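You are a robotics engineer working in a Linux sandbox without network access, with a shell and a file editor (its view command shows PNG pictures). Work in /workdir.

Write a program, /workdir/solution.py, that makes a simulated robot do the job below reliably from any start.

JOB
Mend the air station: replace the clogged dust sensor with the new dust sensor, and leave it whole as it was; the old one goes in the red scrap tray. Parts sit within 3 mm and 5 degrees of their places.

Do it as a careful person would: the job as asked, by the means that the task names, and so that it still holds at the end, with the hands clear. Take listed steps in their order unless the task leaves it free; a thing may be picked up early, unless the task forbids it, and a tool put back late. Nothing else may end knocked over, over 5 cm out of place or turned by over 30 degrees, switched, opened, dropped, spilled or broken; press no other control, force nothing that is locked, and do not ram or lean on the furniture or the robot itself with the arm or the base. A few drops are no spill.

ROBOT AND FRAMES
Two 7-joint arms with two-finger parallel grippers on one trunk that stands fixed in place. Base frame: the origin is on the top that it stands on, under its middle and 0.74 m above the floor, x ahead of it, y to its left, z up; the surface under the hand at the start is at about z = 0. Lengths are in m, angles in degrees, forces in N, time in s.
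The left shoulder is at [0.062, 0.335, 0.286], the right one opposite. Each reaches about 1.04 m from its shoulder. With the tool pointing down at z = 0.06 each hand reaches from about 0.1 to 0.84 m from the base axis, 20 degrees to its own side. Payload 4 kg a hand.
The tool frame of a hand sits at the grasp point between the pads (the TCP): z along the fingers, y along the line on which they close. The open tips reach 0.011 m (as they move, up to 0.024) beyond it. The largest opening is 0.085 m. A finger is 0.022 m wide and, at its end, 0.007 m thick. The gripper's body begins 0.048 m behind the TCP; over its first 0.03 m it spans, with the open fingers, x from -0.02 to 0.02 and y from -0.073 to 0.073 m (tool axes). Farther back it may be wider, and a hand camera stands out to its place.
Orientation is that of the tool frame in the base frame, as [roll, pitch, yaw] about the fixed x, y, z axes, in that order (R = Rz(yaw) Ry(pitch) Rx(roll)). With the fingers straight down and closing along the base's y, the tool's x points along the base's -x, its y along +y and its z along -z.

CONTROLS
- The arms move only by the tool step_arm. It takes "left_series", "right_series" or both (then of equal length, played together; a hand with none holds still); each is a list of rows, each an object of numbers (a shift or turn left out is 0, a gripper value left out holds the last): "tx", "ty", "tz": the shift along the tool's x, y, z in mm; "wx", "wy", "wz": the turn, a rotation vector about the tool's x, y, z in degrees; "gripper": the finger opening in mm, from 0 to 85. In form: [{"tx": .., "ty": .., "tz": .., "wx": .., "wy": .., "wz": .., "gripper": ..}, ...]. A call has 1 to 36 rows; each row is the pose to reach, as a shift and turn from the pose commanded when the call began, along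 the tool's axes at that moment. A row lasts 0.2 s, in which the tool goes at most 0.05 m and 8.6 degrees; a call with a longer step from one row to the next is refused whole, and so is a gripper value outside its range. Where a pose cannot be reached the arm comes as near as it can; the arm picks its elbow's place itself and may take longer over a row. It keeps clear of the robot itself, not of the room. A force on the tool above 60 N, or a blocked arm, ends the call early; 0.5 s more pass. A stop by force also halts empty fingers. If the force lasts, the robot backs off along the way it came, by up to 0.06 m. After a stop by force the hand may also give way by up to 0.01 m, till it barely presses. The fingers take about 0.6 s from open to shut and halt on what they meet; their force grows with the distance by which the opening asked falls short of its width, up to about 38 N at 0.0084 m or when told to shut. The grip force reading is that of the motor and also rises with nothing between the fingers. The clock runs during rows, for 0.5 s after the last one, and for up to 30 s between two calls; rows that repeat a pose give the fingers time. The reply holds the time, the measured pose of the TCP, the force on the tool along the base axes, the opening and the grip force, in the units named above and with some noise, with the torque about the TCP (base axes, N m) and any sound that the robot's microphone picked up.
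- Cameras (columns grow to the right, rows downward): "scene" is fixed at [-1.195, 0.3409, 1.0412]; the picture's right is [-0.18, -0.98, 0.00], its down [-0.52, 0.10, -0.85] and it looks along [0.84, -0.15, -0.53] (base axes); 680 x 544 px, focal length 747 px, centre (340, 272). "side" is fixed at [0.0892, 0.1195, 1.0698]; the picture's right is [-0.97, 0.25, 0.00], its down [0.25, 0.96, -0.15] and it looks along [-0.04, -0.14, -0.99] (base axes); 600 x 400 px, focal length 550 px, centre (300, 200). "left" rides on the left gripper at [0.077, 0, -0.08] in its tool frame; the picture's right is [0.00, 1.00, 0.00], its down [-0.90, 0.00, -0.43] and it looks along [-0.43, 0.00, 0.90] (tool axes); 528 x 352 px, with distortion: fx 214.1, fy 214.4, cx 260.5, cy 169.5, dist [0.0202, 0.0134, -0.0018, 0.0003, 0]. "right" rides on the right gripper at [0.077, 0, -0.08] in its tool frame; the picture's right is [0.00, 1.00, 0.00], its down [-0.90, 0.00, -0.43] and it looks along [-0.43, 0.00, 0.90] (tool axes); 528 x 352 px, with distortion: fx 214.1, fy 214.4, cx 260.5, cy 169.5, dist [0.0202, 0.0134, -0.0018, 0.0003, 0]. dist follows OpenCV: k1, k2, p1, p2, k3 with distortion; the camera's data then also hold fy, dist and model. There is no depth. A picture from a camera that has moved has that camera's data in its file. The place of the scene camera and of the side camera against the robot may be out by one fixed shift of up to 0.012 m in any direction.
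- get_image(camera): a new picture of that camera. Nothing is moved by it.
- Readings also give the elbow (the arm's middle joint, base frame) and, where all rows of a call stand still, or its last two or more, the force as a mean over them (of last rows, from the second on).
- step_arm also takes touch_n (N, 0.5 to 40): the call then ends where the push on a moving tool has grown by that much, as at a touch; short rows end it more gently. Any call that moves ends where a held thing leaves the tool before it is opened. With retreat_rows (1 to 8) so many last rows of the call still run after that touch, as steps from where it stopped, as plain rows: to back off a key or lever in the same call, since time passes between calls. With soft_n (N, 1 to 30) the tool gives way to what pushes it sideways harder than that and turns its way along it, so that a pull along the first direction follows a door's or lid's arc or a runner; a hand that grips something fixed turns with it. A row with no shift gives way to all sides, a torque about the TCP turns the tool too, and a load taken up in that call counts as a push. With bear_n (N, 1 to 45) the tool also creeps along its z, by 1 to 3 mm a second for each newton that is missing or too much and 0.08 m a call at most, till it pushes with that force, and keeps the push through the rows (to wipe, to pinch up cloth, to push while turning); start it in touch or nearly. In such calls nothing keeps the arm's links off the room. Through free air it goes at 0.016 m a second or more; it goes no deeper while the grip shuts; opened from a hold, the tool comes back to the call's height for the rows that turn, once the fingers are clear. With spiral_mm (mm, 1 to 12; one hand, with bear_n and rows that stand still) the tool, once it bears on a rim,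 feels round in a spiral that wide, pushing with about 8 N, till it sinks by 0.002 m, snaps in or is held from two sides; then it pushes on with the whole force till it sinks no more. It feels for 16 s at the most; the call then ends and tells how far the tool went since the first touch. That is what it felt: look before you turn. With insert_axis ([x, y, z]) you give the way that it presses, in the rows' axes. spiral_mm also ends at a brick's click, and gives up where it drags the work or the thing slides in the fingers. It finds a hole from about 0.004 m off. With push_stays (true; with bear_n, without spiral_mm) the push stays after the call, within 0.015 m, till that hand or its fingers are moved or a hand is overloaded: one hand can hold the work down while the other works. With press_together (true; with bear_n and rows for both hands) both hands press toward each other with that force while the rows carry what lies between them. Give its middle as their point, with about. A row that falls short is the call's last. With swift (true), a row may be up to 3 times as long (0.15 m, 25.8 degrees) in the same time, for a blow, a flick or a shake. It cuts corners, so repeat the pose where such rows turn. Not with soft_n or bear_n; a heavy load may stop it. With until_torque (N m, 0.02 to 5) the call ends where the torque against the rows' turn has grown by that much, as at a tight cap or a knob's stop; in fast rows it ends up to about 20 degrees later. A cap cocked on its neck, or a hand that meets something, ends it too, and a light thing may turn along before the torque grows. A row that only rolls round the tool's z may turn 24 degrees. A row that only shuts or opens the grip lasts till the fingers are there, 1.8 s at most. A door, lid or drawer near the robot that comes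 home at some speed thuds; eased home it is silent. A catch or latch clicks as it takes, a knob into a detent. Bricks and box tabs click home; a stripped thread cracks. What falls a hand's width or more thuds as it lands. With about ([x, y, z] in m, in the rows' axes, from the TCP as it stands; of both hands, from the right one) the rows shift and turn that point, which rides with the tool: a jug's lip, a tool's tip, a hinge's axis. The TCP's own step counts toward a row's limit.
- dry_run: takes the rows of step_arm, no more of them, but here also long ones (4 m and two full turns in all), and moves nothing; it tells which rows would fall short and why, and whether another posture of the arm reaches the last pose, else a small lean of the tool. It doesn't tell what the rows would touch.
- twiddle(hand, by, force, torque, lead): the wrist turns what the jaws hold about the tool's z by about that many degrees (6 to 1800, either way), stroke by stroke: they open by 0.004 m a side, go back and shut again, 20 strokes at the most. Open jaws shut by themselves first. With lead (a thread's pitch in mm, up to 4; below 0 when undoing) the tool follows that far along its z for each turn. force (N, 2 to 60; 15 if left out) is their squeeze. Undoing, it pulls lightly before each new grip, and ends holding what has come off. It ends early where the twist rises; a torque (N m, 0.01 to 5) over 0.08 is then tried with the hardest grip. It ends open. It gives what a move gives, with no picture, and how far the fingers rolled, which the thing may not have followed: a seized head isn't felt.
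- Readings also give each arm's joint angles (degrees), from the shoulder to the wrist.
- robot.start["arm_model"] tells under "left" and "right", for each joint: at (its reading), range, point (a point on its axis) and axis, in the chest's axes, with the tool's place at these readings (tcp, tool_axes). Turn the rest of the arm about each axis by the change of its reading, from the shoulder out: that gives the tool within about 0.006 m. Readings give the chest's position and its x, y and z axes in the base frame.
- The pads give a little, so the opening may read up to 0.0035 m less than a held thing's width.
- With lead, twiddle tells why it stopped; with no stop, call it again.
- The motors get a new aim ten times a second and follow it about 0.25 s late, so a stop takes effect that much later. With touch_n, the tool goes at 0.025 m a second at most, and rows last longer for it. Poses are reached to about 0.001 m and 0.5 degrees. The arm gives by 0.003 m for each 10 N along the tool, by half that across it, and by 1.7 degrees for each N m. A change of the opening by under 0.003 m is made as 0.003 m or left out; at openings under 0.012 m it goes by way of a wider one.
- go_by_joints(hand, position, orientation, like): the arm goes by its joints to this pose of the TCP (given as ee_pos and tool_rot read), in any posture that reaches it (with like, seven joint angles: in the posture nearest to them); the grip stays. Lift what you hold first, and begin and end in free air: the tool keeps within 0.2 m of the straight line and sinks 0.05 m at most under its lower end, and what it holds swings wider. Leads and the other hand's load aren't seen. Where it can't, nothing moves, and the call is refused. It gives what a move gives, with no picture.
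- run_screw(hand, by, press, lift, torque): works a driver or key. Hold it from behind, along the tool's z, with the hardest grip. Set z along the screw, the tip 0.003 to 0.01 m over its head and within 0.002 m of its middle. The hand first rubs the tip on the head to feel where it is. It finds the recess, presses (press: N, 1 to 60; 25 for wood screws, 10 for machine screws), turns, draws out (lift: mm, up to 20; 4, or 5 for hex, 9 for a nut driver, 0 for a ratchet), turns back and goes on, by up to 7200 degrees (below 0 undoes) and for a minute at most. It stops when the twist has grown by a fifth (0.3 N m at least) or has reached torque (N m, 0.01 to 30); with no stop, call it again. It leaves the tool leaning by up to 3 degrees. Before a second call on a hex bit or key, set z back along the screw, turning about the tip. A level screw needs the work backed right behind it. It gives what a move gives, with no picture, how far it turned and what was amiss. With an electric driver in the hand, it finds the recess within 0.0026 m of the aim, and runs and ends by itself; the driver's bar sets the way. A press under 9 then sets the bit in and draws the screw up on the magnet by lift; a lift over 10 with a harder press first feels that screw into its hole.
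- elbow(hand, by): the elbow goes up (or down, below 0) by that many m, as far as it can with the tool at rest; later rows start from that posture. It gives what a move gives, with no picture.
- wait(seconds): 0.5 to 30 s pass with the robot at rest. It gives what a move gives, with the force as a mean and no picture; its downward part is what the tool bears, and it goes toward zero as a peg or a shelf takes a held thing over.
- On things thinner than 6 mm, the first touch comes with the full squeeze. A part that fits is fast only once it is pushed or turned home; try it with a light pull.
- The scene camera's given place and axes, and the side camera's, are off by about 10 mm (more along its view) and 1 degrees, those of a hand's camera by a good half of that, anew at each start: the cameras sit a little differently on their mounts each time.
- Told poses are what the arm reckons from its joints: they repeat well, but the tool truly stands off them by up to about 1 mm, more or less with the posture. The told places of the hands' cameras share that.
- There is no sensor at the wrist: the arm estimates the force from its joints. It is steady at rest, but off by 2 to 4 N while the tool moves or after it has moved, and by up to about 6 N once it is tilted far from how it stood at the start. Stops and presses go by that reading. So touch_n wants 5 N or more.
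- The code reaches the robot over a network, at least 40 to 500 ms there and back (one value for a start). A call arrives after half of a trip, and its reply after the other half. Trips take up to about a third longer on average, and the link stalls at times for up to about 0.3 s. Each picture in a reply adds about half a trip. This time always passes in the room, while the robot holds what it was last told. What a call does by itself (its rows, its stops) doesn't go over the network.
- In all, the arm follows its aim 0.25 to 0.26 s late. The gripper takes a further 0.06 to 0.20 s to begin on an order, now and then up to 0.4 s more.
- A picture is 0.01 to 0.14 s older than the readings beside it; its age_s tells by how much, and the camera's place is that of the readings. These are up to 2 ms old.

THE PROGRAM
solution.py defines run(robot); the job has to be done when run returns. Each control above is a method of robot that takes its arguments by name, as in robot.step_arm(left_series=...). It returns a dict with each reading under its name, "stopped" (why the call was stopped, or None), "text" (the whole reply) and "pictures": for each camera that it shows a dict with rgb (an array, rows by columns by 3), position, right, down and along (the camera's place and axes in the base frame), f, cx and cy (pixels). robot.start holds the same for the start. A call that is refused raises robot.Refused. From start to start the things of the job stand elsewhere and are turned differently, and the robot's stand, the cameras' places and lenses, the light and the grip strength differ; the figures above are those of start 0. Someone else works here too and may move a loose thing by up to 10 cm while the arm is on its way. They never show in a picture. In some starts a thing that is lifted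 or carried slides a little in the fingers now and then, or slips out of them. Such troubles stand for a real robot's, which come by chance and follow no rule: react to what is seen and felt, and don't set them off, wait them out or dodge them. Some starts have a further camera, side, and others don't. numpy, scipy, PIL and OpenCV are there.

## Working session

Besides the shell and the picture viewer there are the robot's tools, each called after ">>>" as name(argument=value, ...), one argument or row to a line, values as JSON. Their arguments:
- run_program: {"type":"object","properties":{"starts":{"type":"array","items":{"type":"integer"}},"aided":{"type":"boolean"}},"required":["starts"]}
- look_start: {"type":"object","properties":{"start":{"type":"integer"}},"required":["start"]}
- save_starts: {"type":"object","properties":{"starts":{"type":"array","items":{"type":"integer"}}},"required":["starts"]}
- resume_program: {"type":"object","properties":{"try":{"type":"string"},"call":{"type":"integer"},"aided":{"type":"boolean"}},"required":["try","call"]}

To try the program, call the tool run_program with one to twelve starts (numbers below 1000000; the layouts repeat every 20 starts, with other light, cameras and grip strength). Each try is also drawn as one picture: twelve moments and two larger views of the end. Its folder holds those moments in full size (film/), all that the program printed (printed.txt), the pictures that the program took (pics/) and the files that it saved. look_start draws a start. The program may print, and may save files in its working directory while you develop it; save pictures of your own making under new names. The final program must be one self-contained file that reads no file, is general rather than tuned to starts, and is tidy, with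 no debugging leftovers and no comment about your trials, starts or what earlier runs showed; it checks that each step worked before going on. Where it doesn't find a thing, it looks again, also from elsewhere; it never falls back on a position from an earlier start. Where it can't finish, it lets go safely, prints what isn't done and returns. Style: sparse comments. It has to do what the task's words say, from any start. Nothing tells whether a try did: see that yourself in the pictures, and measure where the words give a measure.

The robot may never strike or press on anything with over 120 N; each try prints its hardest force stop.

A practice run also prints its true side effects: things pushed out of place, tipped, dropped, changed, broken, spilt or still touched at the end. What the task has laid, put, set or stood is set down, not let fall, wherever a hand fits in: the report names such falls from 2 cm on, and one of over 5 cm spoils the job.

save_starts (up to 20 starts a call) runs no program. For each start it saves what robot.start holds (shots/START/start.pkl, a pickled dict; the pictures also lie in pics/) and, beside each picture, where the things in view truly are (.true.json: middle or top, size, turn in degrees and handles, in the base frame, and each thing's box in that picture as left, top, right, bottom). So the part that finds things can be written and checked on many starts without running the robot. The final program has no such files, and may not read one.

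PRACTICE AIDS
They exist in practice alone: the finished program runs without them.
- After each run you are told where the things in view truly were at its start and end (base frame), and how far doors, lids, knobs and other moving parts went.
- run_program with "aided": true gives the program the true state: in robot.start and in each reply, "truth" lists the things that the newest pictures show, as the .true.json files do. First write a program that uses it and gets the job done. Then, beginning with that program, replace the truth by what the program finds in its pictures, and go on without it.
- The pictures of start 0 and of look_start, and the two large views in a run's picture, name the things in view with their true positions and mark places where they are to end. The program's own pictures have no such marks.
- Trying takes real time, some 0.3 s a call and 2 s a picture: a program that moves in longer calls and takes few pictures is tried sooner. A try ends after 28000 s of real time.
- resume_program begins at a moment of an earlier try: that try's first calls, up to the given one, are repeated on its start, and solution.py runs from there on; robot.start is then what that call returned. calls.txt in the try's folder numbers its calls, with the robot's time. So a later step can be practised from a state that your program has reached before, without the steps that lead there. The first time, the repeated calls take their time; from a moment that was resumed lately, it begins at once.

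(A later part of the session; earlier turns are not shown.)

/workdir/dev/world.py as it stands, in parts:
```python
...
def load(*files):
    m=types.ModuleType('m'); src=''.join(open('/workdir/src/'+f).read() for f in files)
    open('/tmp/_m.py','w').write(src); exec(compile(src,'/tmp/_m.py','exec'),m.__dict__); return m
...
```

```bash
cd /workdir && cat src/b_plan.py
```

```text
# ---------------------------------------------------------------- planning

class Room:
    """What is known to stand where, and what a pose of an arm costs among it."""
    CELL, ORIGIN, CELLS = .005, np.array([-.15, -.5]), (180, 200)
    CLUTTER_HEIGHT = .095
    BEARINGS = np.array([(math.cos(a), math.sin(a)) for a in np.radians(np.arange(0, 360, 15))])

    def __init__(self, free_points):
        self.pose = {}
        self.free_points = np.array(free_points)[:, :2]
        self.bare = np.zeros(self.CELLS, bool)
        self.covered = np.zeros(self.CELLS, bool)
        self.to_bulky = np.ones(self.CELLS)
        self.to_unknown = np.zeros(self.CELLS)
        self.visited = []

    def cell_points(self):
        cells = np.stack(np.indices(self.CELLS), -1) * self.CELL + self.ORIGIN
        return np.dstack([cells, np.zeros(self.CELLS)])

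    def note_table(self, bare, covered):
        self.bare |= bare
        self.covered |= covered
        disc = cv2.getStructuringElement(cv2.MORPH_ELLIPSE, (7, 7))
        bulky = cv2.morphologyEx((self.covered & ~self.bare).astype(np.uint8), cv2.MORPH_OPEN, disc)
        self.to_bulky = distance_transform_edt(bulky == 0) * self.CELL
        self.to_unknown = distance_transform_edt(self.bare) * self.CELL

    def lookup(self, grid, points):
        index = np.rint((points[..., :2] - self.ORIGIN) / self.CELL).astype(int)
        return grid[np.clip(index[..., 0], 0, self.CELLS[0] - 1), np.clip(index[..., 1], 0, self.CELLS[1] - 1)]

    def solids(self, without=()):
        return [s for name, pose in self.pose.items() if name not in without for s in solids_of(name, pose)]

    def bounds(self):
        """How far open air reaches in each bearing: round the shoulders, the work and where the arms stood."""
        groups = ((np.array(list(SHOULDER.values())), .075), (np.array(self.visited + [(-.1, 0)]), .16),
                  (self.free_points, .04))
        return np.max([(points[:, :2] @ self.BEARINGS.T).max(0) + margin for points, margin in groups], 0)

    def cost(self, hand, tools, shape, solids, other_arm=None):
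        tools = np.asarray(tools)
        joints, elbows, reach = posture(hand, tools)
        cost = overshoot(-reach, -.29, -.254) + overshoot(reach, .68, .725)
        cost += overshoot(-joints[:, 1], -14, 30)
        for joint, easy, limit in ((1, 100, 120), (4, 60, 130), (5, 100, 113), (6, 95, 155)):
            cost += overshoot(np.abs(joints[:, joint]), easy, limit)
        ok = np.flatnonzero(cost < 5 * BARRED)
        if not len(ok):
            return cost
        centres, radii, wanted = arm_spheres(hand, tools[ok], shape, elbows[ok])
        gap = trunk_distance(hand, centres) - radii
        own = np.linalg.norm(centres[:, :len(shape), :2] - SHOULDER[hand][:2], axis=-1) - .055 - shape[:, 3]
        extra = crowding(gap, np.maximum(wanted, .012)) + crowding(own, .02)
        height = centres[..., 2] - radii
        gap = np.where(radii > .007, height, 1.)
        low = height < .09
        for pose, size in solids:
            gap[low] = np.minimum(gap[low], box_distance(centres[low], pose, size) - (radii + 0 * gap)[low])
        extra += crowding(gap, wanted)
        clutter = np.maximum(self.lookup(self.to_bulky, centres) - radii, height - self.CLUTTER_HEIGHT)
        extra += np.minimum(2 * np.clip(1 - clutter / .015, 0, None).max(1) ** 2, 20)
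        beyond = ((centres[..., :2] @ self.BEARINGS.T - self.bounds()).max(-1) + radii).max(1)
        extra += np.minimum((np.clip(beyond, 0, None) / .018) ** 2, 30 + 100 * beyond.clip(0))
        if other_arm is not None:
            extra += crowding(arms_gap(centres, radii, *other_arm), .03)
        cost[ok] += extra
        return cost


def arms_gap(centres, radii, other_centres, other_radii):
    """Clearance of each of an arm's spheres from the nearest sphere of the other arm."""
    flat = centres.reshape(-1, 3)
    squares = (flat ** 2).sum(1)[:, None] + (other_centres ** 2).sum(1) - 2 * flat @ other_centres.T
    return (np.sqrt(np.maximum(squares, 0)) - other_radii).min(1).reshape(centres.shape[:-1]) - radii


def state_of(tool, hand=None):
    """Place, heading and lean of a tool; for a hand, the heading is the one its wrist is wound to."""
    axis = np.cross([0, 0, -1], tool[:3, 2])
    lean = axis / max(np.linalg.norm(axis), 1e-9) * math.acos(np.clip(-tool[2, 2], -1, 1))
    heading = yaw_of(motion(np.r_[0, 0, 0, -lean]) @ tool)
    if hand:
        out = tool[:3, 3] - WRIST * tool[:3, 2] - SHOULDER[hand]
        swing = math.degrees(math.atan2(out[1], out[0]))
        heading = swing + wrap(heading - swing)
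    return np.r_[tool[:3, 3], math.radians(heading), lean[:2]]


def tools_of(states):
    zero = np.zeros(len(states))
    turn = Rotation.from_rotvec(np.c_[states[:, 4:], zero]) * Rotation.from_rotvec(np.c_[zero, zero, states[:, 3]])
    tools = np.tile(np.eye(4), (len(states), 1, 1))
    tools[:, :3, :3] = turn.as_matrix() * [1, -1, -1]
    tools[:, :3, 3] = states[:, :3]
    return tools


def between(a, b, step):
    """Tool poses after state a up to state b."""
    angle = math.degrees(abs(b[3] - a[3]) + np.linalg.norm(b[4:] - a[4:]))
    count = max(1, math.ceil(max(np.linalg.norm(b[:3] - a[:3]) / step, angle / 7)))
    return list(tools_of(a + np.arange(1, count + 1)[:, None] / count * (b - a)))


def line(start, goal, step):
    a, b = state_of(start), state_of(goal)
    b[3] = a[3] + wrap(b[3] - a[3], 2 * math.pi)
    return between(a, b, step)


def route(room, hand, start, goal, shape, solids, other_arm, lowest):
    """Rows for the cheapest way found from start to goal, or None."""
    def legs(states):
        return [between(p, q, .02) for p, q in zip(states, states[1:]) if np.abs(q - p).max() > 1e-6]

    def worst(*states):
        return room.cost(hand, sum(legs(states), [start]), shape, solids, other_arm).max()

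    def length(*states):
        return sum(np.linalg.norm((q - p) * [5, 5, 8, .2, .3, .3]) for p, q in zip(states, states[1:]))

    def up_to(state, height):
        return np.r_[state[:2], max(state[2], height), state[3:]]

    a, b = state_of(start, hand), state_of(goal, hand)
    ends = room.cost(hand, [start, goal], shape, solids, other_arm).max()
    ways = [[a, up_to(a, lowest + rise), up_to(b, lowest + rise), b] for rise in (0, .015, .03, .05, .08, .12)]
    scored = [(max(worst(*way), ends) + length(*way), way) for way in ways]
    first, last = up_to(a, lowest), up_to(b, lowest)
    if min(score for score, _ in scored) > ends + length(*ways[0]) + 1.5:
        dice = np.random.default_rng(0)
        vias = first + dice.uniform(-.1, 1.1, (900, 6)) * (last - first)
        vias += dice.normal(size=(900, 6)) * [.1, .1, .06, .5, .2, .2] * dice.uniform(.2, 1.3, (900, 1))
        vias[:, 2] = lowest + np.abs(vias[:, 2] - lowest)
        cost = room.cost(hand, tools_of(vias), shape, solids, other_arm)
        rank = np.maximum(cost, ends) + [length(first, via, last) for via in vias]
        vias = [vias[i] for i in np.argsort(rank)[:160] if cost[i] < ends + 10]
        halves = []
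        for via in vias:
            if ends + length(a, first, via, last, b) > min(score for score, _ in scored) - .5:
                continue
            halves.append((worst(a, first, via), worst(via, last, b), via))
            way = [a, first, via, last, b]
            scored.append((max(ends, *halves[-1][:2]) + length(*way), way))
        if min(score for score, _ in scored) > ends + 15:
            pairs = [(max(p[0], q[1]) + length(first, p[2], q[2], last), p[2], q[2]) for p in halves for q in halves
                     if max(p[0], q[1]) < ends + 10]
            for score, p, q in sorted(pairs, key=lambda pair: pair[0])[:200]:
                scored.append((max(score, worst(p, q) + length(first, p, q, last)), [a, first, p, q, last, b]))
    score, way = min(scored, key=lambda entry: entry[0])
    if score > max(BARRED, ends + 10):
        return None
    return [pose for leg in legs(way) for pose in leg + leg[-1:]] or [goal]


class Grasp:
    """A hand, its pose in the thing's frame, and the width between the pads."""

    def __init__(self, hand, name, tool, width, cost=0.):
        self.hand, self.name, self.tool, self.width, self.cost = hand, name, tool, width, cost
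        self.approach = min(width + .016, .085)
        self.release = width + .010


def top_grasp(name, heading, lean, along=0.):
    """The tool's pose in an upright thing's frame, with the lowest corner of the tips at their height."""
    width = SIZE[name][1 if heading % 180 == 0 else 0]
    tool = pointing_down(heading, lean)
    tips = place(tool, np.array([[x, 0, tip_depth(width)] for x in (-.011, .011)]))
    pad = place(tool, np.array([[0, 0, tip_depth(width) - .007]]))[0]
    return frame(along - pad[0], -pad[1], TIP_HEIGHT[name] - SIZE[name][2] / 2 - tips[:, 2].min()) @ tool, width


def view_poses(tool, target):
    """Poses turned like tool from which the hand's camera looks down on target, with their costs."""
    heading = np.r_[tool[:2, 0] / np.linalg.norm(tool[:2, 0]), 0]
    camera = place(tool, np.array([[.077, 0, -.08]]))[0]
    lean = math.degrees(math.asin(-tool[2, 0]))
    poses, costs = [], []
    for rise, slant in itertools.product((.05, .07, .10, .14), (4, 11, 18, 25)):
        drop = camera[2] + rise - target[2]
        wanted = target + heading * drop * math.tan(math.radians(lean + slant))
        poses.append(frame(*(wanted - camera)[:2], rise) @ tool)
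        costs.append(12 * (rise - .05) + ((slant - 9) / 14) ** 2)
    return np.array(poses), np.array(costs)


def station_cost(room, hand, name, tools, poses, opening, looking=True):
    """What it costs to come down to these tool poses, with a look at the thing's poses from above."""
    shape, solids = hand_spheres(opening), room.solids(without=[name])
    tools = np.array(tools)
    cost = np.max([room.cost(hand, frame(z=z) @ tools, shape, solids) for z in (0, .02, .05)], 0)
    for i in np.flatnonzero(cost < BARRED) if looking else ():
        views, effort = view_poses(tools[i], poses[i][:3, 3])
        cost[i] += .5 * (room.cost(hand, views, shape, solids) + effort).min()
    return cost


def grasps(room, name, headings=(0, 180)):
    """The ways to take an upright thing from above."""
    pose, found = room.pose[name], []
    options = [(lean, *top_grasp(name, heading, lean)) for heading in headings
               for lean in (0, -8, 8, -16, 16, -24, 24, -32, 32) if name != "bar" or abs(lean) < 30]
    for hand, (lean, tool, width) in itertools.product(HANDS, options):
        grasp = Grasp(hand, name, tool, width, (lean / 14) ** 2)
        grasp.cost += station_cost(room, hand, name, [pose @ tool], [pose], grasp.approach)[0]
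        found.append(grasp)
    return sorted((g for g in found if g.cost < BARRED), key=lambda g: g.cost)


def best_goal(room, grasp, goals):
    """The cheapest of the goal poses for a thing in this grasp, as (cost, goal)."""
    cost = station_cost(room, grasp.hand, grasp.name, [g @ grasp.tool for g in goals], goals, grasp.release)
    cost += [abs(wrap(yaw_of(g) - yaw_of(room.pose[grasp.name]))) / 300 for g in goals]
    return cost.min(), goals[cost.argmin()]


def parking_spots(room, name, near):
    """Poses on bare table for a thing, roomiest and nearest first, with their costs."""
    size, turn = SIZE[name], yaw_of(room.pose[name])
    outline = load_spheres(name, np.eye(4))[:, :3]
    spots = np.array([frame(x, y, size[2] / 2, turn + yaw) for x in np.arange(.10, .52, .02)
                      for y in np.arange(-.30, .31, .02) for yaw in (0, -40, 40, 90, -90)])
    points = place(spots, outline)
    cost = crowding(room.lookup(room.to_unknown, points), .03) + crowding(trunk_distance("left", points), .09)
    for other, pose in room.pose.items():
        if other != name:
            cost += crowding(box_distance(points, pose, SIZE[other]), .075 if "hood" in (name, other) else .05)
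    cost += 5 * np.linalg.norm(spots[:, :2, 3] - near[:2, 3], axis=1)
    cost += np.abs(wrap(np.degrees(np.arctan2(spots[:, 1, 0], spots[:, 0, 0])) - turn)) / 200
    order = [i for i in np.argsort(cost)[:400] if cost[i] < BARRED]
    return spots[order], cost[order]


def best_spot(room, grasp, near):
    spots, cost = parking_spots(room, grasp.name, near)
    if not len(spots):
        return np.inf, None
    cost = cost + 2 * station_cost(room, grasp.hand, grasp.name, spots @ grasp.tool, spots, grasp.approach, False)
    few = np.argsort(cost)[:12]
    cost = cost[few] + station_cost(room, grasp.hand, grasp.name, spots[few] @ grasp.tool, spots[few], grasp.approach)
    return cost.min(), spots[few[cost.argmin()]]


def hold_approach(tools):
    """Stages of the holding hand: coming in along its fingers, just over the ledge, and on it."""
    return [raised(tools, .006) @ frame(z=-back) for back in (.075, .03, .015, 0)] + [tools]


def hold_downs():
    """Ways to press on the base plate's ledge, in its frame, as (tool, opening, point pressed on, cost)."""
    options, leans = [], (18, 28, 38, 48)
    for end, x, lean, side in itertools.product((-1, 1), (.042, .052), leans, (-1, 1)):
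        tool = pointing_down(90 - 90 * end * side, side * lean)
        edge = place(tool, np.array([[side * .011, 0, tip_depth(.068)]]))[0]
        options.append((frame(*(np.array([end * x, 0, .006]) - edge)) @ tool, .068, np.array([end * x, 0]), 0.))
    ledge = np.array([(x * sx, y * sy, .006) for x, y in ((.061, .035), (.0595, .0335), (.058, .032), (.0595, .018), (.045, .0345))
                      for sx in (-1, 1) for sy in (-1, 1)])
    inside = (SIZE["base"][:2] / 2 - np.abs(ledge[:, :2])).min(1)
    shape = hand_spheres(0)
    tips = np.array([(x, y, tip_depth(0)) for x in (-.011, .011) for y in (-.007, .007)])
    for bearing, lean, roll in itertools.product(range(0, 360, 15), leans, (0, 90, 180, 270)):
        tool = pointing_down(bearing, lean) @ frame(yaw=roll)
        turned = place(tool, tips)
        for corner in turned[turned[:, 2] < turned[:, 2].min() + 1e-4]:
            tools = np.array([frame(*(point - corner)) @ tool for point in ledge])
            centres = place(np.array(hold_approach(tools)[1:]), shape[:, :3])
            gap = (box_distance(centres, frame(z=SEAT["hood"]), SIZE["hood"]) - shape[:, 3]).min((0, 2))
            options += [(tools[i], 0., ledge[i, :2], .5 + ((.009 - min(gap[i], inside[i])) / .004) ** 2)
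                        for i in np.flatnonzero(gap > .004)]
    return options


def plan_opening(room):
    """Pairs of a grasp on the hood and a hold on the base by the other hand, cheapest first."""
    base, hood = room.pose["base"], room.pose["hood"]
    holds, plans = hold_downs(), []
    for holder in HANDS:
        pulls = []
        for heading, lean, along in itertools.product((0, 180), range(-30, 31, 10), (0, -.012, .012, -.024, .024)):
            tool, width = top_grasp("hood", heading, lean, along)
            grasp = Grasp(OTHER[holder], "hood", tool, width, (lean / 22) ** 2 + (along / .022) ** 2)
            grasp.cost += station_cost(room, grasp.hand, "hood", [hood @ tool], [hood], grasp.approach, False)[0]
            if grasp.cost < BARRED:
                pulls.append((grasp, (np.linalg.inv(base) @ hood @ frame(along))[:2, 3]))
        for opening in {h[1] for h in holds}:
            chosen = [h for h in holds if h[1] == opening]
            tools, points = base @ np.array([h[0] for h in chosen]), np.array([h[2] for h in chosen])
            shape = hand_spheres(opening)
            stages = hold_approach(tools)
            cost = np.max([room.cost(holder, stage, shape, room.solids(["base"])) for stage in stages[::2]], 0)
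            cost += (np.degrees(np.arccos(-tools[:, 2, 2])) / 40) ** 2 + [h[3] for h in chosen]
            keep = [i for i in np.argsort(cost)[:400] if cost[i] < BARRED]
            if not keep:
                continue
            tools = np.concatenate([stage[keep] for stage in stages[::2]])
            centres, radii, _ = arm_spheres(holder, tools, shape, posture(holder, tools)[1])
            for grasp, middle in pulls:
                pulling = np.array([hood @ grasp.tool, raised(hood @ grasp.tool, .02)])
                theirs, their_radii, _ = arm_spheres(grasp.hand, pulling, hand_spheres(grasp.width + .006),
                                                     posture(grasp.hand, pulling)[1])
                big, their_big = radii > .006, their_radii > .006
                gap = arms_gap(centres[:, big], radii[big], theirs[:, their_big].reshape(-1, 3),
                               np.tile(their_radii[their_big], 2))
                gap = gap.reshape(3, len(keep), -1).min(0)
                lever = np.linalg.norm(points[keep] - middle, axis=1)
                total = grasp.cost + cost[keep] + 2 * crowding(gap, np.where(radii[big] > .04, .03, .016))
                total += (lever / .05) ** 2
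                plans += [(total[i], grasp, chosen[keep[i]]) for i in np.argsort(total)[:2] if total[i] < BARRED]
    return sorted(plans, key=lambda plan: plan[0])
```

```bash
cd /workdir && cat src/d_arms.py src/e_job.py
```

```text
# ---------------------------------------------------------------- moving

class Trouble(Exception):
    """A step did not go as planned; the job takes stock and goes on from there."""


class Slipped(Trouble):
    """The held thing has left the fingers."""


class Load:
    """A thing in a hand, with its pose in the tool frame."""

    def __init__(self, grasp):
        self.hand, self.name, self.width = grasp.hand, grasp.name, grasp.width
        self.pose = np.linalg.inv(grasp.tool)

    def grasp(self):
        return Grasp(self.hand, self.name, np.linalg.inv(self.pose), self.width)


class Arms:
    def __init__(self, robot, room):
        self.robot, self.room, self.readings = robot, room, dict(robot.start)
        self.load = None
        self.heard = ""

    def call(self, control, **arguments):
        try:
            reply = getattr(self.robot, control)(**arguments)
        except self.robot.Refused as refusal:
            raise Trouble(f"{control} was refused: {refusal}") from refusal
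        self.readings.update({key: value for key, value in reply.items() if key.startswith(HANDS)})
        self.heard += str(reply.get("heard") or "")
        return reply

    def tool(self, hand):
        pose = frame(*self.readings[hand + "_ee_pos"])
        pose[:3, :3] = Rotation.from_euler("xyz", self.readings[hand + "_tool_rot"], degrees=True).as_matrix()
        return pose

    def opening(self, hand):
        return float(np.clip(self.readings[hand + "_opening"], 0, .085))

    def lift_force(self, hand):
        return self.readings[hand + "_wrist_force"][2]

    def holds(self, hand):
        return self.load is not None and self.load.hand == hand

    def shape(self, hand):
        shape = hand_spheres(self.opening(hand))
        return np.r_[shape, load_spheres(self.load.name, self.load.pose)] if self.holds(hand) else shape

    def spheres(self, hand):
        elbow = np.array([self.readings[hand + "_elbow"]])
        centres, radii, _ = arm_spheres(hand, self.tool(hand)[None], self.shape(hand), elbow)
        return centres[0], radii

    def solids(self, *without):
        return self.room.solids(without + ((self.load.name,) if self.load else ()))

    def fingers(self, hand, opening):
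        self.call("step_arm", **{hand + "_series": [{"gripper": 1000 * opening}]})

    def follow(self, hand, poses, **guard):
        """Play the poses as rows; tell whether a stop cut them short."""
        while poses:
            start, rows = self.tool(hand), []
            for pose in poses[:36]:
                step = offset(start, pose)
                if np.linalg.norm(step[3:]) > 2.6:
                    break
                values = np.r_[1000 * step[:3], np.degrees(step[3:])]
                rows.append(dict(zip(("tx", "ty", "tz", "wx", "wy", "wz"), values.tolist())))
            stopped = self.call("step_arm", **{hand + "_series": rows}, **guard)["stopped"]
            if self.holds(hand):
                self.room.pose[self.load.name] = self.tool(hand) @ self.load.pose
                if self.opening(hand) < self.load.width - .005:
                    raise Slipped(f"the {LABEL[self.load.name]} left the fingers")
            if stopped:
                return True
            poses = poses[len(rows):]
        return False

    def straight(self, hand, goal, step=.012):
        """A free move that has to arrive; a hand that was pressing needs a second go."""
        for _ in range(3):
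            stopped = self.follow(hand, line(self.tool(hand), goal, step))
            if np.linalg.norm(offset(goal, self.tool(hand))[:3]) < .002 or stopped and abs(self.lift_force(hand)) > 15:
                break
        self.check_arrival(hand, goal)

    def shift_up(self, hand, height, step=.001):
        """Change the commanded height, whether or not the hand can follow."""
        self.follow(hand, line(self.tool(hand), raised(self.tool(hand), height), step))

    def check_arrival(self, hand, goal):
        miss = offset(goal, self.tool(hand))
        if np.linalg.norm(miss[:3]) > .005 or np.linalg.norm(miss[3:]) > .05:
            raise Trouble(f"the {hand} hand did not get where it was sent")

    def rise(self, hand, height, step=.01):
        self.straight(hand, raised(self.tool(hand), height), step)

    def feel(self, hand, goal, step, force=7):
        """Move until the hand touches something; tell whether it did."""
        return self.follow(hand, line(self.tool(hand), goal, step), touch_n=force)

    def go(self, hand, goal, lowest=.10, without=()):
        """Travel to goal, clear of the things, the trunk and the other arm."""
        if self.holds(hand):
            lowest = self.tool(hand)[2, 3] - self.room.pose[self.load.name][2, 3] + SIZE[self.load.name][2] / 2 + .035
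        for clearance in (.03, .08, .16):
            self.make_room(hand, line(self.tool(hand), goal, .04), clearance)
            way = route(self.room, hand, self.tool(hand), goal, self.shape(hand), self.solids(*without),
                         self.spheres(OTHER[hand]), lowest)
            if way:
                break
        else:
            raise Trouble(f"no free way for the {hand} hand")
        self.travel(hand, way)

    def swing(self, hand, goal):
        """A short move by the joints, which also sets the elbow straight up."""
        self.call("go_by_joints", hand=hand, position=goal[:3, 3].tolist(), like=posture(hand, goal[None])[0][0].tolist(),
                  orientation=Rotation.from_matrix(goal[:3, :3]).as_euler("xyz", degrees=True).tolist())

    def travel(self, hand, way):
        """Follow a route. Where the upper arm stands upright, rows would wind the shoulder, so go by the joints."""
        goal, empty = way[-1], not self.holds(hand)
        joints, elbows, _ = posture(hand, np.array(way))
        upright = np.flatnonzero(joints[:, 1] < 12) if empty else []
        if len(upright):
            if self.follow(hand, way[:upright[0]]):
                raise Trouble(f"the {hand} hand was stopped on its way")
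            for i in [*range(upright[0] + 4, upright[-1] - 1, 5), upright[-1]]:
                self.swing(hand, way[i])
            way = way[upright[-1] + 1:]
        if self.follow(hand, way):
            raise Trouble(f"the {hand} hand was stopped on its way")
        astray = np.linalg.norm(elbows[-1] - self.readings[hand + "_elbow"]) > .09 or apart(goal, self.tool(hand)) > .005
        if astray and empty and goal[2, 3] > .09:
            self.swing(hand, goal)
        self.check_arrival(hand, goal)

    def make_room(self, hand, poses, clearance):
        """Park the other arm if it stands within clearance of this hand's poses."""
        idle, poses = OTHER[hand], np.array(poses)
        centres, radii, _ = arm_spheres(hand, poses, hand_spheres(.085), posture(hand, poses)[1])
        swept = centres[:, radii > .015].reshape(-1, 3), np.tile(radii[radii > .015], len(poses))
        now = arms_gap(*self.spheres(idle), *swept).min()
        if now > clearance or self.holds(idle):
            return
        spots = np.array([frame(*(SHOULDER[idle][:2] + radius * bearing), z)
                          @ pointing_down(math.degrees(math.atan2(bearing[1], bearing[0])) + turn)
                          for bearing in self.room.BEARINGS for radius in (.25, .29, .33, .38) for z in (.18, .25, .34)
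                          for turn in (-50, 0, 50)])
        shape, busy = self.shape(idle), self.spheres(hand)
        cost = self.room.cost(idle, spots, shape, [], busy)
        spots, cost = spots[cost < BARRED], cost[cost < BARRED]
        centres, radii, _ = arm_spheres(idle, spots, shape, posture(idle, spots)[1])
        gap = arms_gap(centres[:, radii > .015], radii[radii > .015], *swept).min(1)
        cost += 12 * np.clip(1 - gap / .16, 0, None) ** 2 + 2 * np.linalg.norm(spots[:, :3, 3] - self.tool(idle)[:3, 3], axis=1)
        for i in [i for i in np.argsort(cost) if gap[i] > now + .01][:5]:
            way = route(self.room, idle, self.tool(idle), spots[i], shape, self.solids(), busy, .14)
            if way:
                self.travel(idle, way)
                return


# ---------------------------------------------------------------- the job

class Job:
    def __init__(self, robot):
        self.room = Room([robot.start[hand + key] for hand in HANDS for key in ("_ee_pos", "_elbow")])
        self.room.visited = [np.array([.25, 0.])]
        self.arms = Arms(robot, self.room)
        self.eyes = Eyes(self.arms, self.room)
        self.calibrated = set()
        self.latched = True
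        self.openings_tried = 0

    # -- looking

    def watch_from(self, hand, tools, target, without=()):
        """Take the hand to the handiest pose, turned like one of tools, that shows target."""
        views, effort = (np.concatenate(part) for part in zip(*(view_poses(tool, target) for tool in tools)))
        cost = effort + self.room.cost(hand, views, self.arms.shape(hand), self.arms.solids(*without))
        if cost.min() > BARRED:
            return False
        self.arms.go(hand, views[cost.argmin()])
        return True

    def overlook(self, hand, target, height, turns=(-30, 0, 30), leans=(0, -12, -24)):
        toward = target[:2] - SHOULDER[hand][:2]
        heading = math.degrees(math.atan2(toward[1], toward[0]))
        tools = [frame(z=height) @ pointing_down(heading + turn, lean) for turn in turns for lean in leans]
        return self.watch_from(hand, tools, target)

    def survey(self):
        for hand in HANDS:
            if self.overlook(hand, np.array([.25, 0, 0]), .24, leans=(-12,)):
                self.eyes.scan(hand)
        for name in ("base", "new", "tray"):
            if name not in self.room.pose:
                self.search(name)
        self.room.visited = [self.room.pose[name][:2, 3] for name in ("base", "new", "tray")]

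    def calibrate(self, hand):
        """Learn where the hand's camera sits from views of the station from several sides."""
        if hand in self.calibrated:
            return
        for turns, height in (((-95, -75, -55), .08), ((-10, 10), .17), ((95, 75, 55), .08)):
            if self.overlook(hand, self.room.pose["base"][:3, 3], height, turns, (0, -12, 12)):
                self.see(hand, "base")
        self.calibrated.add(hand)

    def see(self, hand, name):
        """Measure a thing afresh; tell whether it is about where it was thought to be."""
        before = self.room.pose[name]
        if not self.eyes.measure(hand, name):
            raise Lost(name)
        after = self.room.pose[name]
        return apart(before, after) < .012 and abs(wrap(yaw_of(after) - yaw_of(before))) < 8

    # -- taking and putting

    def goals(self, name, destination):
        anchor = self.room.pose[destination]
        if destination == "tray":
            return [anchor @ frame(z=TRAY_FLOOR + (SIZE[name][2] - SIZE["tray"][2]) / 2, yaw=yaw) for yaw in range(0, 360, 30)]
        return [anchor @ frame(z=SEAT[name], yaw=yaw) for yaw in ((0, 180) if name == "new" else (0,))]

    def plan_goal(self, grasp, destination):
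        if destination is None:
            return best_spot(self.room, grasp, self.room.pose["base"])
        return best_goal(self.room, grasp, self.goals(grasp.name, destination))

    def plan_transfer(self, name, destination, headings=(0, 180)):
        best = (BARRED, None)
        for grasp in grasps(self.room, name, headings):
            cost = grasp.cost + 1.5 * (grasp.hand not in self.calibrated)
            if cost + .3 < best[0]:
                best = min(best, (cost + self.plan_goal(grasp, destination)[0], grasp), key=lambda option: option[0])
        return best

    def reach(self, grasp):
        """Look at the thing and come down round it; tell whether it was still where the grasp was planned."""
        arms, room, hand, name = self.arms, self.room, grasp.hand, grasp.name
        anchor = self.eyes.carrier(name)
        self.calibrate(hand)
        arms.fingers(hand, grasp.approach)
        if self.watch_from(hand, [room.pose[name] @ grasp.tool], room.pose[name][:3, 3]) and not self.see(hand, anchor):
            return False
        arms.go(hand, raised(room.pose[name] @ grasp.tool, .045), 0)
        if not self.see(hand, anchor):
            return False
        target = room.pose[name] @ grasp.tool
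        arms.straight(hand, raised(target, .034))
        if arms.feel(hand, target, .003) and arms.tool(hand)[2, 3] > target[2, 3] + .003:
            raise Trouble(f"the fingers met something above the {LABEL[name]}")
        return True

    def close_on(self, grasp):
        self.arms.fingers(grasp.hand, 0)
        if abs(self.arms.opening(grasp.hand) - grasp.width + .001) > .004:
            self.arms.fingers(grasp.hand, grasp.approach)
            raise Trouble(f"the fingers did not close on the {LABEL[grasp.name]}")

    def lift_out(self, grasp):
        arms, hand, name = self.arms, grasp.hand, grasp.name
        from_station = self.eyes.carrier(name) == "base"
        self.eyes.detach(name)
        arms.load = Load(grasp)
        bottom = (arms.tool(hand) @ arms.load.pose)[2, 3] - SIZE[name][2] / 2
        arms.rise(hand, .008, .002)
        arms.rise(hand, (POST_TOP + .014 if from_station else .037) - bottom - .008, .008)

    def transfer(self, name, destination):
        """Take a thing to the base, to the tray or (None) to a free spot on the table."""
        cost, grasp = self.plan_transfer(name, destination)
        if cost > 8 and destination and self.eyes.carrier(name) == name:
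            relay_cost, relay = self.plan_transfer(name, None, (0, 90, 180, 270) if name in ("old", "new") else (0, 180))
            if relay_cost + 3 < cost:
                grasp, destination = relay, None
        log("transfer", name, destination, round(cost, 1), grasp and (grasp.hand, grasp.width, round(180 - tilt_of(grasp.tool))))
        if grasp is None:
            raise Trouble(f"no way to take the {LABEL[name]}")
        if self.reach(grasp):
            self.close_on(grasp)
            self.lift_out(grasp)
            self.put(destination)

    def put(self, destination):
        arms, load = self.arms, self.arms.load
        hand, name = load.hand, load.name
        for _ in range(4):
            cost, goal = self.plan_goal(load.grasp(), destination)
            if cost > BARRED:
                raise Trouble(f"no way to put the {LABEL[name]} down")
            local = goal if destination is None else np.linalg.inv(self.room.pose[destination]) @ goal
            if self.hover(goal, local, destination):
                break
        else:
            raise Trouble(f"found no steady place for the {LABEL[name]}")
        self.lower(local, destination)
        if name == "hood" and destination == "base":
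            self.push_home(hand)
        arms.load = None
        arms.fingers(hand, load.grasp().release)
        self.eyes.attach(name, destination, self.aim_at(local, destination))
        arms.rise(hand, .045)

    def aim_at(self, local, destination):
        return local if destination is None else self.room.pose[destination] @ local

    def tool_for(self, local, destination):
        return self.aim_at(local, destination) @ np.linalg.inv(self.arms.load.pose)

    def hover(self, goal, local, destination):
        """Carry the load over its goal; tell whether the goal is still good."""
        arms, hand = self.arms, self.arms.load.hand
        clear = POST_TOP + .014 if destination == "base" else .037
        rise = clear - goal[2, 3] + SIZE[arms.load.name][2] / 2
        if self.watch_from(hand, [raised(self.tool_for(local, destination), rise - .05)], goal[:3, 3]):
            if not (self.see(hand, destination) if destination else self.eyes.is_bare(hand, goal)):
                return False
        arms.go(hand, raised(self.tool_for(local, destination), rise))
        return destination is None or self.see(hand, destination)

    def lower(self, local, destination):
        """Set the load down until it bears, trying a little to each side if it lands on a rim."""
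        arms, hand, name = self.arms, self.arms.load.hand, self.arms.load.name
        rim = {"hood": .003, "bar": .011, "new": .006}[name] if destination == "base" else 0
        allowed = {"hood": .0022, "bar": .003, "new": .003}[name] if destination == "base" else .012
        for dx, dy in ((0, 0), (1, 0), (-1, 0), (0, 1), (0, -1), (1, 1), (-1, -1), (1, -1), (-1, 1), (2, 0), (-2, 0)):
            target = self.tool_for(local @ frame(.0009 * dx, .0009 * dy), destination)
            if arms.tool(hand)[2, 3] > target[2, 3] + rim + .011:
                arms.feel(hand, raised(target, rim + .008), .003)
            if arms.tool(hand)[2, 3] < target[2, 3] + rim + .011:
                arms.feel(hand, raised(target, -.008), .001)
            high = arms.tool(hand)[2, 3] - target[2, 3]
            log("lower", name, dx, dy, "high", round(high, 4), np.round(1000 * offset(target, arms.tool(hand))[:3], 1), arms.lift_force(hand))
            if high < allowed:
                return
            arms.straight(hand, raised(target, max(high, rim) + .006), .002)
        raise Trouble(f"the {LABEL[name]} would not go into its place")

    def push_home(self, hand):
        arms = self.arms
        arms.heard = ""
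        for _ in range(6):
            arms.shift_up(hand, -.003)
            log("push", arms.tool(hand)[2, 3], arms.lift_force(hand), arms.heard)
            if "snap" in arms.heard:
                self.latched = True
                break
        arms.shift_up(hand, arms.lift_force(hand) / 3500, .002)

    # -- the hood

    def open_station(self):
        """Hold the base down with one hand and pull the hood off with the other."""
        arms, room = self.arms, self.room
        plans = plan_opening(room)
        if not plans:
            raise Trouble("no way to get both hands to the station")
        _, grasp, (press, opening, *_) = plans[0]
        log("open", plans[0][0], grasp.hand, opening, plans[0][2][2])
        puller, holder = grasp.hand, OTHER[grasp.hand]
        grasp.approach = grasp.width + .012
        if not self.reach(grasp):
            return
        self.close_on(grasp)
        arms.load = Load(grasp)
        arms.fingers(holder, opening)
        target = room.pose["base"] @ press
        self.approach_hold(holder, target)
        arms.heard = ""
        start = arms.tool(puller)
        for _ in range(5):
            arms.shift_up(puller, .003)
            log("pull", round(arms.tool(puller)[2, 3] - start[2, 3], 4), arms.lift_force(puller), arms.lift_force(holder), arms.heard)
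            if "pop" in arms.heard:
                break
        self.eyes.debug("pulled")
        if "pop" not in arms.heard:
            raise Trouble("the hood did not come off")
        self.latched = False
        for pose in hold_approach(target)[3::-3]:
            arms.straight(holder, pose)
        arms.make_room(puller, [arms.tool(puller), raised(arms.tool(puller), .1)], .16)
        self.lift_out(grasp)
        self.put(None)

    def approach_hold(self, holder, target):
        arms = self.arms
        ready, *_, over, _ = hold_approach(target)
        way = route(self.room, holder, arms.tool(holder), ready, arms.shape(holder), self.room.solids(),
                     arms.spheres(OTHER[holder]), .10)
        if not way:
            raise Trouble("no free way for the holding hand")
        arms.travel(holder, way)
        arms.feel(holder, over, .004)
        arms.check_arrival(holder, over)
        idle = arms.lift_force(holder)
        touched = arms.feel(holder, raised(target, -.012), .0012)
        log("hold", touched, round(arms.tool(holder)[2, 3] - target[2, 3], 4), arms.lift_force(holder))
        if not touched or not -.006 < arms.tool(holder)[2, 3] - target[2, 3] < .003:
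            raise Trouble("the holding hand missed the base's ledge")
        for _ in range(4):
            if arms.lift_force(holder) - idle < 14:
                arms.shift_up(holder, -.004, .002)
        log("held", arms.readings[holder + "_wrist_force"], round(arms.tool(holder)[2, 3] - target[2, 3], 4))

    def run(self):
        self.survey()
        self.open_station()
        for name, destination in (("bar", None), ("old", "tray"), ("new", "base"), ("bar", "base"), ("hood", "base")):
            for _ in range(3):
                self.transfer(name, destination)
                if self.eyes.on.get(name) == destination:
                    break
```

```bash
cd /workdir && cat src/x_truth.py src/y_trace.py dev/ortho.py dev/mont.py dev/world.py; ls runs
```

```text
import pickle, time, traceback
def log(*a): print(*a)
TN={'air station base':'base','air station hood':'hood','clamp bar':'bar','clogged dust sensor':'old','new dust sensor':'new','scrap tray':'tray'}
class Lost(Trouble): pass
class Eyes:
    def __init__(s,arms,room):
        s.arms,s.room=arms,room; s.on={'hood':'base','bar':'base','old':'base'}; s.n=0; s.truth={}
        s.local={n:frame(z=SEAT[n]) for n in s.on}
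        s.note(arms.robot.start)
        T=s.raw; sw=np.array(T['orange power switch']['centre']); ax=T['orange power switch']['axis']
        yaw=45 if abs(ax[1])>.3 else 90
        u=np.array([np.cos(np.radians(yaw)),np.sin(np.radians(yaw)),0]); n=np.array([u[1],-u[0],0])
        P=room.cell_points(); P[...,2]=.01
        cov=(box_distance(P,frame(*(sw+u*.09)[:2],.045,yaw),(.56,.11,.09))<0)|(P@n>sw@n+.264)
        leads=box_distance(P,frame(*(sw+u*.1-n*.15)[:2],.01,yaw),(.56,.17,.02))<0
        room.note_table(~cov&~leads,cov)
    raw={}
    def note(s,rep):
        for t in rep.get('truth') or []:
            s.raw[t['name']]=t
            if t['name'] in TN:
                p=frame(*t['centre'],t['yaw'])
                if TN[t['name']]=='base': p[2,3]-=.018
                s.truth[TN[t['name']]]=p
    def shot(s,hand,tag):
        rep=s.arms.call('get_image',camera=hand); s.note(rep); s.n+=1
        L=s.arms.load
        pickle.dump(dict(pic=rep['pictures'][hand],hand=hand,tag=tag,readings={k:v for k,v in s.arms.readings.items() if k!='pictures'},truth=rep.get('truth'),pose=dict(s.room.pose),on=dict(s.on),
            load=L and (L.hand,L.name,L.width,L.pose)),open('p%02d.pkl'%s.n,'wb'))
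        q=posture(hand,s.arms.tool(hand)[None])[0][0]
        dq=np.round(np.array(s.arms.readings[hand+'_joint angles'])-q).astype(int)
        if abs(dq[2])>25: log('shot',s.n,hand,tag,'dq',dq,'q7',round(q[6]))
    def debug(s,tag): pass
    def carrier(s,n): return s.on.get(n) if s.on.get(n)=='base' else n
    def detach(s,n): s.on.pop(n,None)
    def attach(s,n,d,pose):
        s.room.pose[n]=pose
        if d: s.on[n]=d; s.local[n]=np.linalg.inv(s.room.pose[d])@pose
    def set(s,n):
        s.room.pose[n]=s.truth[n]
        for c,p in s.on.items():
            if p==n: s.room.pose[c]=s.truth[n]@s.local[c]
    def scan(s,hand):
        s.shot(hand,'scan')
        for n in ('base','new','tray'):
            if n in s.truth: s.set(n)
    def inhand(s,hand):
        L=s.arms.load
        if L and L.name in s.truth:
            m=np.linalg.inv(s.arms.tool(hand))@s.truth[L.name]; d=m[:3,3]-L.pose[:3,3]
            if np.abs(d).max()>.0015: log('  inhand moved',np.round(d*1000,1)); L.pose[[0,2],3]=m[[0,2],3]
    def measure(s,hand,n):
        s.shot(hand,n); s.set(n); s.inhand(hand); return True
    def is_bare(s,hand,goal):
        s.shot(hand,'bare'); s.inhand(hand); return True
def run(robot):
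    try: Job(robot).run()
    except Exception: traceback.print_exc(file=__import__('sys').stdout)


_call=Arms.call
def _traced(s,control,**kw):
    rep=_call(s,control,**kw)
    s.count=getattr(s,'count',0)+1
    h=kw.get('hand') or kw.get('camera') or ('left' if 'left_series' in kw else 'right')
    with open('trace.txt','a') as f:
        if control=='get_image': print(s.count,'image',h,file=f)
        else:
            rows=kw.get(h+'_series')
            extra=[l[:260] for l in rep['text'].split('\n') if not l.startswith(('left_','right_','time','chest')) and 'allow a turn' not in l]
            fr=sys._getframe(1); names=[]
            while fr and len(names)<4: names.append(fr.f_code.co_name); fr=fr.f_back
            print(s.count,rep.get('time'),'<'.join(n for n in names if n not in('follow','call')),h,rows and len(rows),rep[h+'_ee_pos'],rep[h+'_tool_rot'],'F',rep[h+'_wrist_force'],'op',rep[h+'_opening'],rep[h+'_gripper_force'],'oF',rep[OTHER[h]+'_wrist_force'],extra or '',file=f)
    return rep
Arms.call=_traced
import sys
import numpy as np, cv2, pickle, sys
def proj(pic,P):
    R=np.array([pic['right'],pic['down'],pic['along']]); X=(P-pic['position'])@R.T
    x,y=X[...,0]/X[...,2],X[...,1]/X[...,2]
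    k1,k2,p1,p2,k3=pic.get('dist',np.zeros(5)); r=x*x+y*y; g=1+k1*r+k2*r*r+k3*r**3
    xd=x*g+2*p1*x*y+p2*(r+2*x*x); yd=y*g+p1*(r+2*y*y)+2*p2*x*y
    return np.stack([pic['f']*xd+pic['cx'],pic.get('fy',pic['f'])*yd+pic['cy']],-1)
def ortho(pic,c,yaw,z,w,h,res):
    a=np.radians(yaw); u=np.array([np.cos(a),np.sin(a),0]); v=np.array([-np.sin(a),np.cos(a),0])
    xs=np.arange(-w,w,res); ys=np.arange(h,-h,-res)
    P=np.array([c[0],c[1],z])+xs[None,:,None]*u+ys[:,None,None]*v
    m=proj(pic,P).astype(np.float32)
    return cv2.remap(pic['rgb'],m[...,0],m[...,1],cv2.INTER_CUBIC)
import sys, cv2, numpy as np
out=sys.argv[1]; cols=int(sys.argv[2]); sc=float(sys.argv[3])
ims=[]
for a in sys.argv[4:]:
    f,*c=a.split(':')
    im=cv2.imread(f)
    if c:
        x0,y0,x1,y1=map(int,c[0].split(',')); im=im[y0:y1,x0:x1]
    im=cv2.resize(im,None,fx=sc,fy=sc,interpolation=cv2.INTER_CUBIC)
    cv2.putText(im,f.split('/')[-1][:-4],(3,14),0,0.5,(0,255,255),1)
    ims.append(im)
H=max(i.shape[0] for i in ims); W=max(i.shape[1] for i in ims)
rows=(len(ims)+cols-1)//cols
o=np.zeros((rows*H,cols*W,3),np.uint8)
for k,i in enumerate(ims): o[(k//cols)*H:(k//cols)*H+i.shape[0],(k%cols)*W:(k%cols)*W+i.shape[1]]=i
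cv2.imwrite(out,o)
import json,pickle,numpy as np,sys,types
def load(*files):
    m=types.ModuleType('m'); src=''.join(open('/workdir/src/'+f).read() for f in files)
    open('/tmp/_m.py','w').write(src); exec(compile(src,'/tmp/_m.py','exec'),m.__dict__); return m
NAMES={'air station base':'base','air station hood':'hood','clamp bar':'bar','clogged dust sensor':'old','new dust sensor':'new','scrap tray':'tray'}
def truth(s):
    T={}
    for c in ('scene','side','left','right'):
        for t in json.load(open(f'/workdir/shots/{s}/pics/000_{c}.true.json'))['things']: T[t['name']]=t
    return T,pickle.load(open(f'/workdir/shots/{s}/start.pkl','rb'))
def room_of(M,s):
    T,d=truth(s)
    r=M.Room([d[h+k] for h in M.HANDS for k in ('_ee_pos','_elbow')])
    for k,n in NAMES.items():
        if k in T: r.pose[n]=M.frame(*T[k]['centre'],T[k]['yaw'])
    r.pose['base'][2,3]=.006
    r.visited=[r.pose[n][:2,3] for n in ('base','new','tray')]
    sw=np.array(T['orange power switch']['centre']); A=s not in (3,4,6,8,11,13,14,16)
    yaw=45 if A else 90
    u=np.array([np.cos(np.radians(yaw)),np.sin(np.radians(yaw)),0]); n=np.array([u[1],-u[0],0])
    panel=(M.frame(*(sw+u*.09)[:2],.045,yaw),np.array([.56,.11,.09]))
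    chart=(M.frame(*(sw+u*.086+n*.202)[:2],.187,yaw),np.array([.42,.125,.374]))
    wall=(n,(sw@n)+.264)
    P=r.cell_points(); P[...,2]=.01
    cov=(M.box_distance(P,*panel)<0)|(M.box_distance(P,*chart)<0)|(P@n>wall[1])
    leads=M.box_distance(P,M.frame(*(sw+u*.1-n*.15)[:2],.01,yaw),(.56,.17,.02))<0
    r.note_table(~cov&~leads,cov)
    return r,dict(panel=panel,chart=chart,wall=wall),d
def envgap(M,env,hand,tools,op):
    tools=np.array(tools)
    c,r,_=M.arm_spheres(hand,tools,M.hand_spheres(op),M.posture(hand,tools)[1])
    return [round(float(v),3) for v in ((M.box_distance(c,*env['panel'])-r).min(),(M.box_distance(c,*env['chart'])-r).min(),(env['wall'][1]-c@env['wall'][0]-r).min())]
002_start4
003_start4
004_start14
005_start14
006_start14
007_start14
008_start14
009_start14
010_start14
011_start14
012_start14
013_start14
014_start2
015_start2
015_start4
016_start4
017_start0
017_start17
017_start4
017_start9
018_start0
018_start13
018_start17
018_start18
018_start4
018_start9
```

```bash
cd /workdir && cat dev/mock.py | head -120; ls runs/018_start4 runs/018_start4/pics | head -60; python - <<'E'
import pickle,glob,cv2,numpy as np
for r in ('018_start4',):
    fs=sorted(glob.glob(f'runs/{r}/p*.pkl'))
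    ims=[]
    for f in fs:
        d=pickle.load(open(f,'rb'))
        im=d['pic']['rgb'][...,::-1].copy()
        cv2.putText(im,f"{f[-7:-4]} {d['hand']} {d['tag']} {d['load'] and d['load'][1]}",(3,20),0,0.7,(0,0,255),2)
        ims.append(cv2.resize(im,None,fx=.6,fy=.6,interpolation=cv2.INTER_AREA))
    while len(ims)%6: ims.append(ims[0]*0)
    cv2.imwrite('/tmp/m.png',np.vstack([np.hstack(ims[i:i+6]) for i in range(0,len(ims),6)]))
    print(d['pic'].keys(), d['truth'][0])
E
```

```text
import sys,time; sys.path.insert(0,'/workdir/dev')
from world import *
from scipy.spatial.transform import Rotation as Rot
class Mock:
    class Refused(Exception): pass
    def __init__(s,M,layout,seed=None):
        s.M=M; r,s.env,d=room_of(M,layout); s.room=r; s.P=dict(r.pose)
        if seed is not None:
            g=np.random.default_rng(seed)
            for _ in range(500):
                Q={n:M.frame(*g.uniform(-.05,.05,2))@s.P[n]@M.frame(yaw=g.uniform(-180,180) if n!='base' else g.uniform(-25,25)) for n in ('base','new','tray')}
                ok=True
                for n,p in Q.items():
                    pts=M.place(p,M.load_spheres(n,np.eye(4))[:,:3])
                    ok&=M.trunk_distance('left',pts).min()>.025 and M.trunk_distance('right',pts).min()>.025 and M.box_distance(pts,*s.env['panel']).min()>.03 and p[0,3]>.05
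                    for m,q in Q.items():
                        if m!=n: ok&=M.box_distance(pts,q,M.SIZE[m]).min()>.025
                if ok: s.P.update(Q); break
        for n in ('hood','bar','old'): s.P[n]=s.P['base']@M.frame(z=M.SEAT[n])
        s.T={}; s.w={h:.085 for h in M.HANDS}; s.held=None; s.t=0; s.gap=np.ones(3); s.calls=0; s.popped=False; s.self=1
        for h in M.HANDS:
            s.T[h]=M.frame(*d[h+'_ee_pos']); s.T[h][:3,:3]=Rot.from_euler('xyz',d[h+'_tool_rot'],degrees=True).as_matrix()
        s.start=s.reply(); s.top=0
        for h in M.HANDS: s.start[h+'_elbow']=d[h+'_elbow']
    def reply(s,stopped=None,heard=None,f=0):
        M=s.M; r=dict(stopped=stopped,heard=heard,time=s.t); s.calls+=1
        for h in M.HANDS:
            q,e,_=M.posture(h,s.T[h][None])
            r.update({h+'_ee_pos':s.T[h][:3,3].tolist(),h+'_tool_rot':Rot.from_matrix(s.T[h][:3,:3]).as_euler('xyz',degrees=True).tolist(),h+'_opening':s.w[h],h+'_elbow':e[0].tolist(),h+'_joint angles':q[0].tolist(),h+'_wrist_force':[0,0,f]})
        return r
    def go_by_joints(s,hand,position,orientation,like):
        T=s.M.frame(*position); T[:3,:3]=Rot.from_euler('xyz',orientation,degrees=True).as_matrix(); s.T[hand]=T; s.t+=2
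        s.gap=np.minimum(s.gap,envgap(s.M,s.env,hand,[T],s.w[hand])); return s.reply()
    def wait(s,seconds): return s.reply()
    def step_arm(s,touch_n=None,**kw):
        M=s.M; h=[k for k in kw if k.endswith('_series')][0][:-7]; rows=kw[h+'_series']; T0=s.T[h]; assert 1<=len(rows)<=36
        heard=None; s.t+=.5
        for r in rows:
            T=T0@M.motion(np.r_[[r.get(k,0)/1000 for k in('tx','ty','tz')],np.radians([r.get(k,0) for k in('wx','wy','wz')])])
            d=M.offset(s.T[h],T); s.t+=.2
            if np.linalg.norm(d[:3])>.05 or np.linalg.norm(d[3:])>np.radians(8.6): raise s.Refused('step %s'%d)
            if 'gripper' in r:
                g=r['gripper']/1000
                if s.held and s.held[0]==h and g>s.w[h]: s.held=None
                if g<.005 and T[2,3]<.09 and not s.held:
                    c=[(np.linalg.norm(s.P[n][:3,3]-(T@[0,0,.015,1])[:3])-(.02 if n=='hood' else 0),n) for n in ('hood','bar','old','new')]
                    if min(c)[0]<.03:
                        n=min(c)[1]; s.held=(h,n,np.linalg.inv(T)@s.P[n]); g=float(np.abs(s.held[2][1,:3])@M.SIZE[n])
                s.w[h]=g
            if s.held and s.held[0]==h:
                n=s.held[1]; p=T@s.held[2]; floor=M.SIZE[n][2]/2
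                if M.apart(p,s.P['base'])<.01: floor=M.SEAT[n]+.006
                if M.apart(p,s.P['tray'])<.03: floor+=.004
                if n=='hood' and not s.popped and p[2,3]>floor+.003: s.popped=True; heard='pop'
                if p[2,3]<floor-1e-4:
                    s.T[h]=M.raised(T,floor-p[2,3]); s.P[n]=s.T[h]@s.held[2]
                    if touch_n: return s.reply('touch',f=7)
                    if n=='hood': heard='snap'
                    continue
                s.P[n]=p; s.top=max(s.top,p[2,3]-M.SIZE[n][2]/2)
            else:
                tips=M.place(T,(lambda a:a[(a[:,3]==0)&(a[:,2]>a[:,2].max()-1e-6),:3])(M.hand_spheres(s.w[h]))); low=tips[:,2].min()
                if M.apart(T,s.P['base'])<.1 and low<.012 and M.box_distance(tips,s.P['base'],M.SIZE['base']).min()<0:
                    s.T[h]=M.raised(T,.012-low)
                    if touch_n: return s.reply('touch',f=7)
                    continue
            s.T[h]=T
            if s.t>4: s.gap=np.minimum(s.gap,envgap(M,s.env,h,[T],s.w[h]))
        return s.reply(heard=heard)
EYES='''
def log(*a):
    if VERB: print(*a)
VERB=False
class Eyes:
    def __init__(s,arms,room):
        s.arms,s.room=arms,room; s.on={'hood':'base','bar':'base','old':'base'}; s.n=0; s.R=arms.robot
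        s.local={n:frame(z=SEAT[n]) for n in s.on}
        room.note_table(s.R.room.bare,s.R.room.covered)
    def debug(s,tag): pass
    def carrier(s,n): return s.on.get(n) if s.on.get(n)=='base' else n
    def detach(s,n): s.on.pop(n,None)
    def attach(s,n,d,pose):
        s.room.pose[n]=pose
        if d: s.on[n]=d; s.local[n]=np.linalg.inv(s.room.pose[d])@pose
    def set(s,n):
        s.room.pose[n]=s.R.P[n]
        for c,p in s.on.items():
            if p==n: s.room.pose[c]=s.R.P[n]@s.local[c]
    def scan(s,hand):
        s.n+=1
        for n in ('base','new','tray'): s.set(n)
    def measure(s,hand,n): s.n+=1; s.set(n); return True
    def is_bare(s,hand,goal): s.n+=1; return True
class Lost(Trouble): pass
'''
if __name__=='__main__':
    import traceback
    M=load('a_geometry.py','b_plan.py','d_arms.py','e_job.py'); exec(EYES,M.__dict__)
    args=[a for a in sys.argv[1:] if a!='-v']; M.VERB='-v' in sys.argv
    for a in args:
        L,*seed=a.split(':'); R=Mock(M,int(L),int(seed[0]) if seed else None); t=time.time(); err=''
        J=M.Job(R)
        try: J.run()
        except M.Trouble as e:
            err=str(e)+' @'+'/'.join(f.name for f in traceback.extract_tb(e.__traceback__)[2:])
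        print(a,'cpu %.0f'%(time.time()-t),'t %.0f'%R.t,'calls',R.calls,'pics',J.eyes.n,'env',R.gap,'top %.3f'%R.top,err,flush=True)
runs/018_start4:
calls.txt
film
film.png
p01.pkl
p02.pkl
p03.pkl
p04.pkl
p05.pkl
p06.pkl
p07.pkl
p08.pkl
p09.pkl
p10.pkl
p11.pkl
p12.pkl
p13.pkl
p14.pkl
p15.pkl
p16.pkl
p17.pkl
p18.pkl
p19.pkl
p20.pkl
p21.pkl
p22.pkl
p23.pkl
p24.pkl
p25.pkl
p26.pkl
p27.pkl
pics
printed.txt
solution.py
trace.txt

runs/018_start4/pics:
000_left.json
000_left.png
000_right.json
000_right.png
000_scene.json
000_scene.png
000_side.json
000_side.png
005_left.json
005_left.png
020_right.json
020_right.png
025_right.json
025_right.png
028_right.json
028_right.png
031_right.json
031_right.png
035_right.json
035_right.png
037_right.json
037_right.png
076_right.json
dict_keys(['position', 'right', 'down', 'along', 'f', 'cx', 'cy', 'fy', 'dist', 'model', 'age_s', 'rgb']) {'name': 'air station base', 'centre': [0.206, -0.05, 0.024], 'size': [0.132, 0.08, 0.048], 'yaw': -90.0, 'tilt': 0, 'foot_top_z': [0.0, 0.048]}
```

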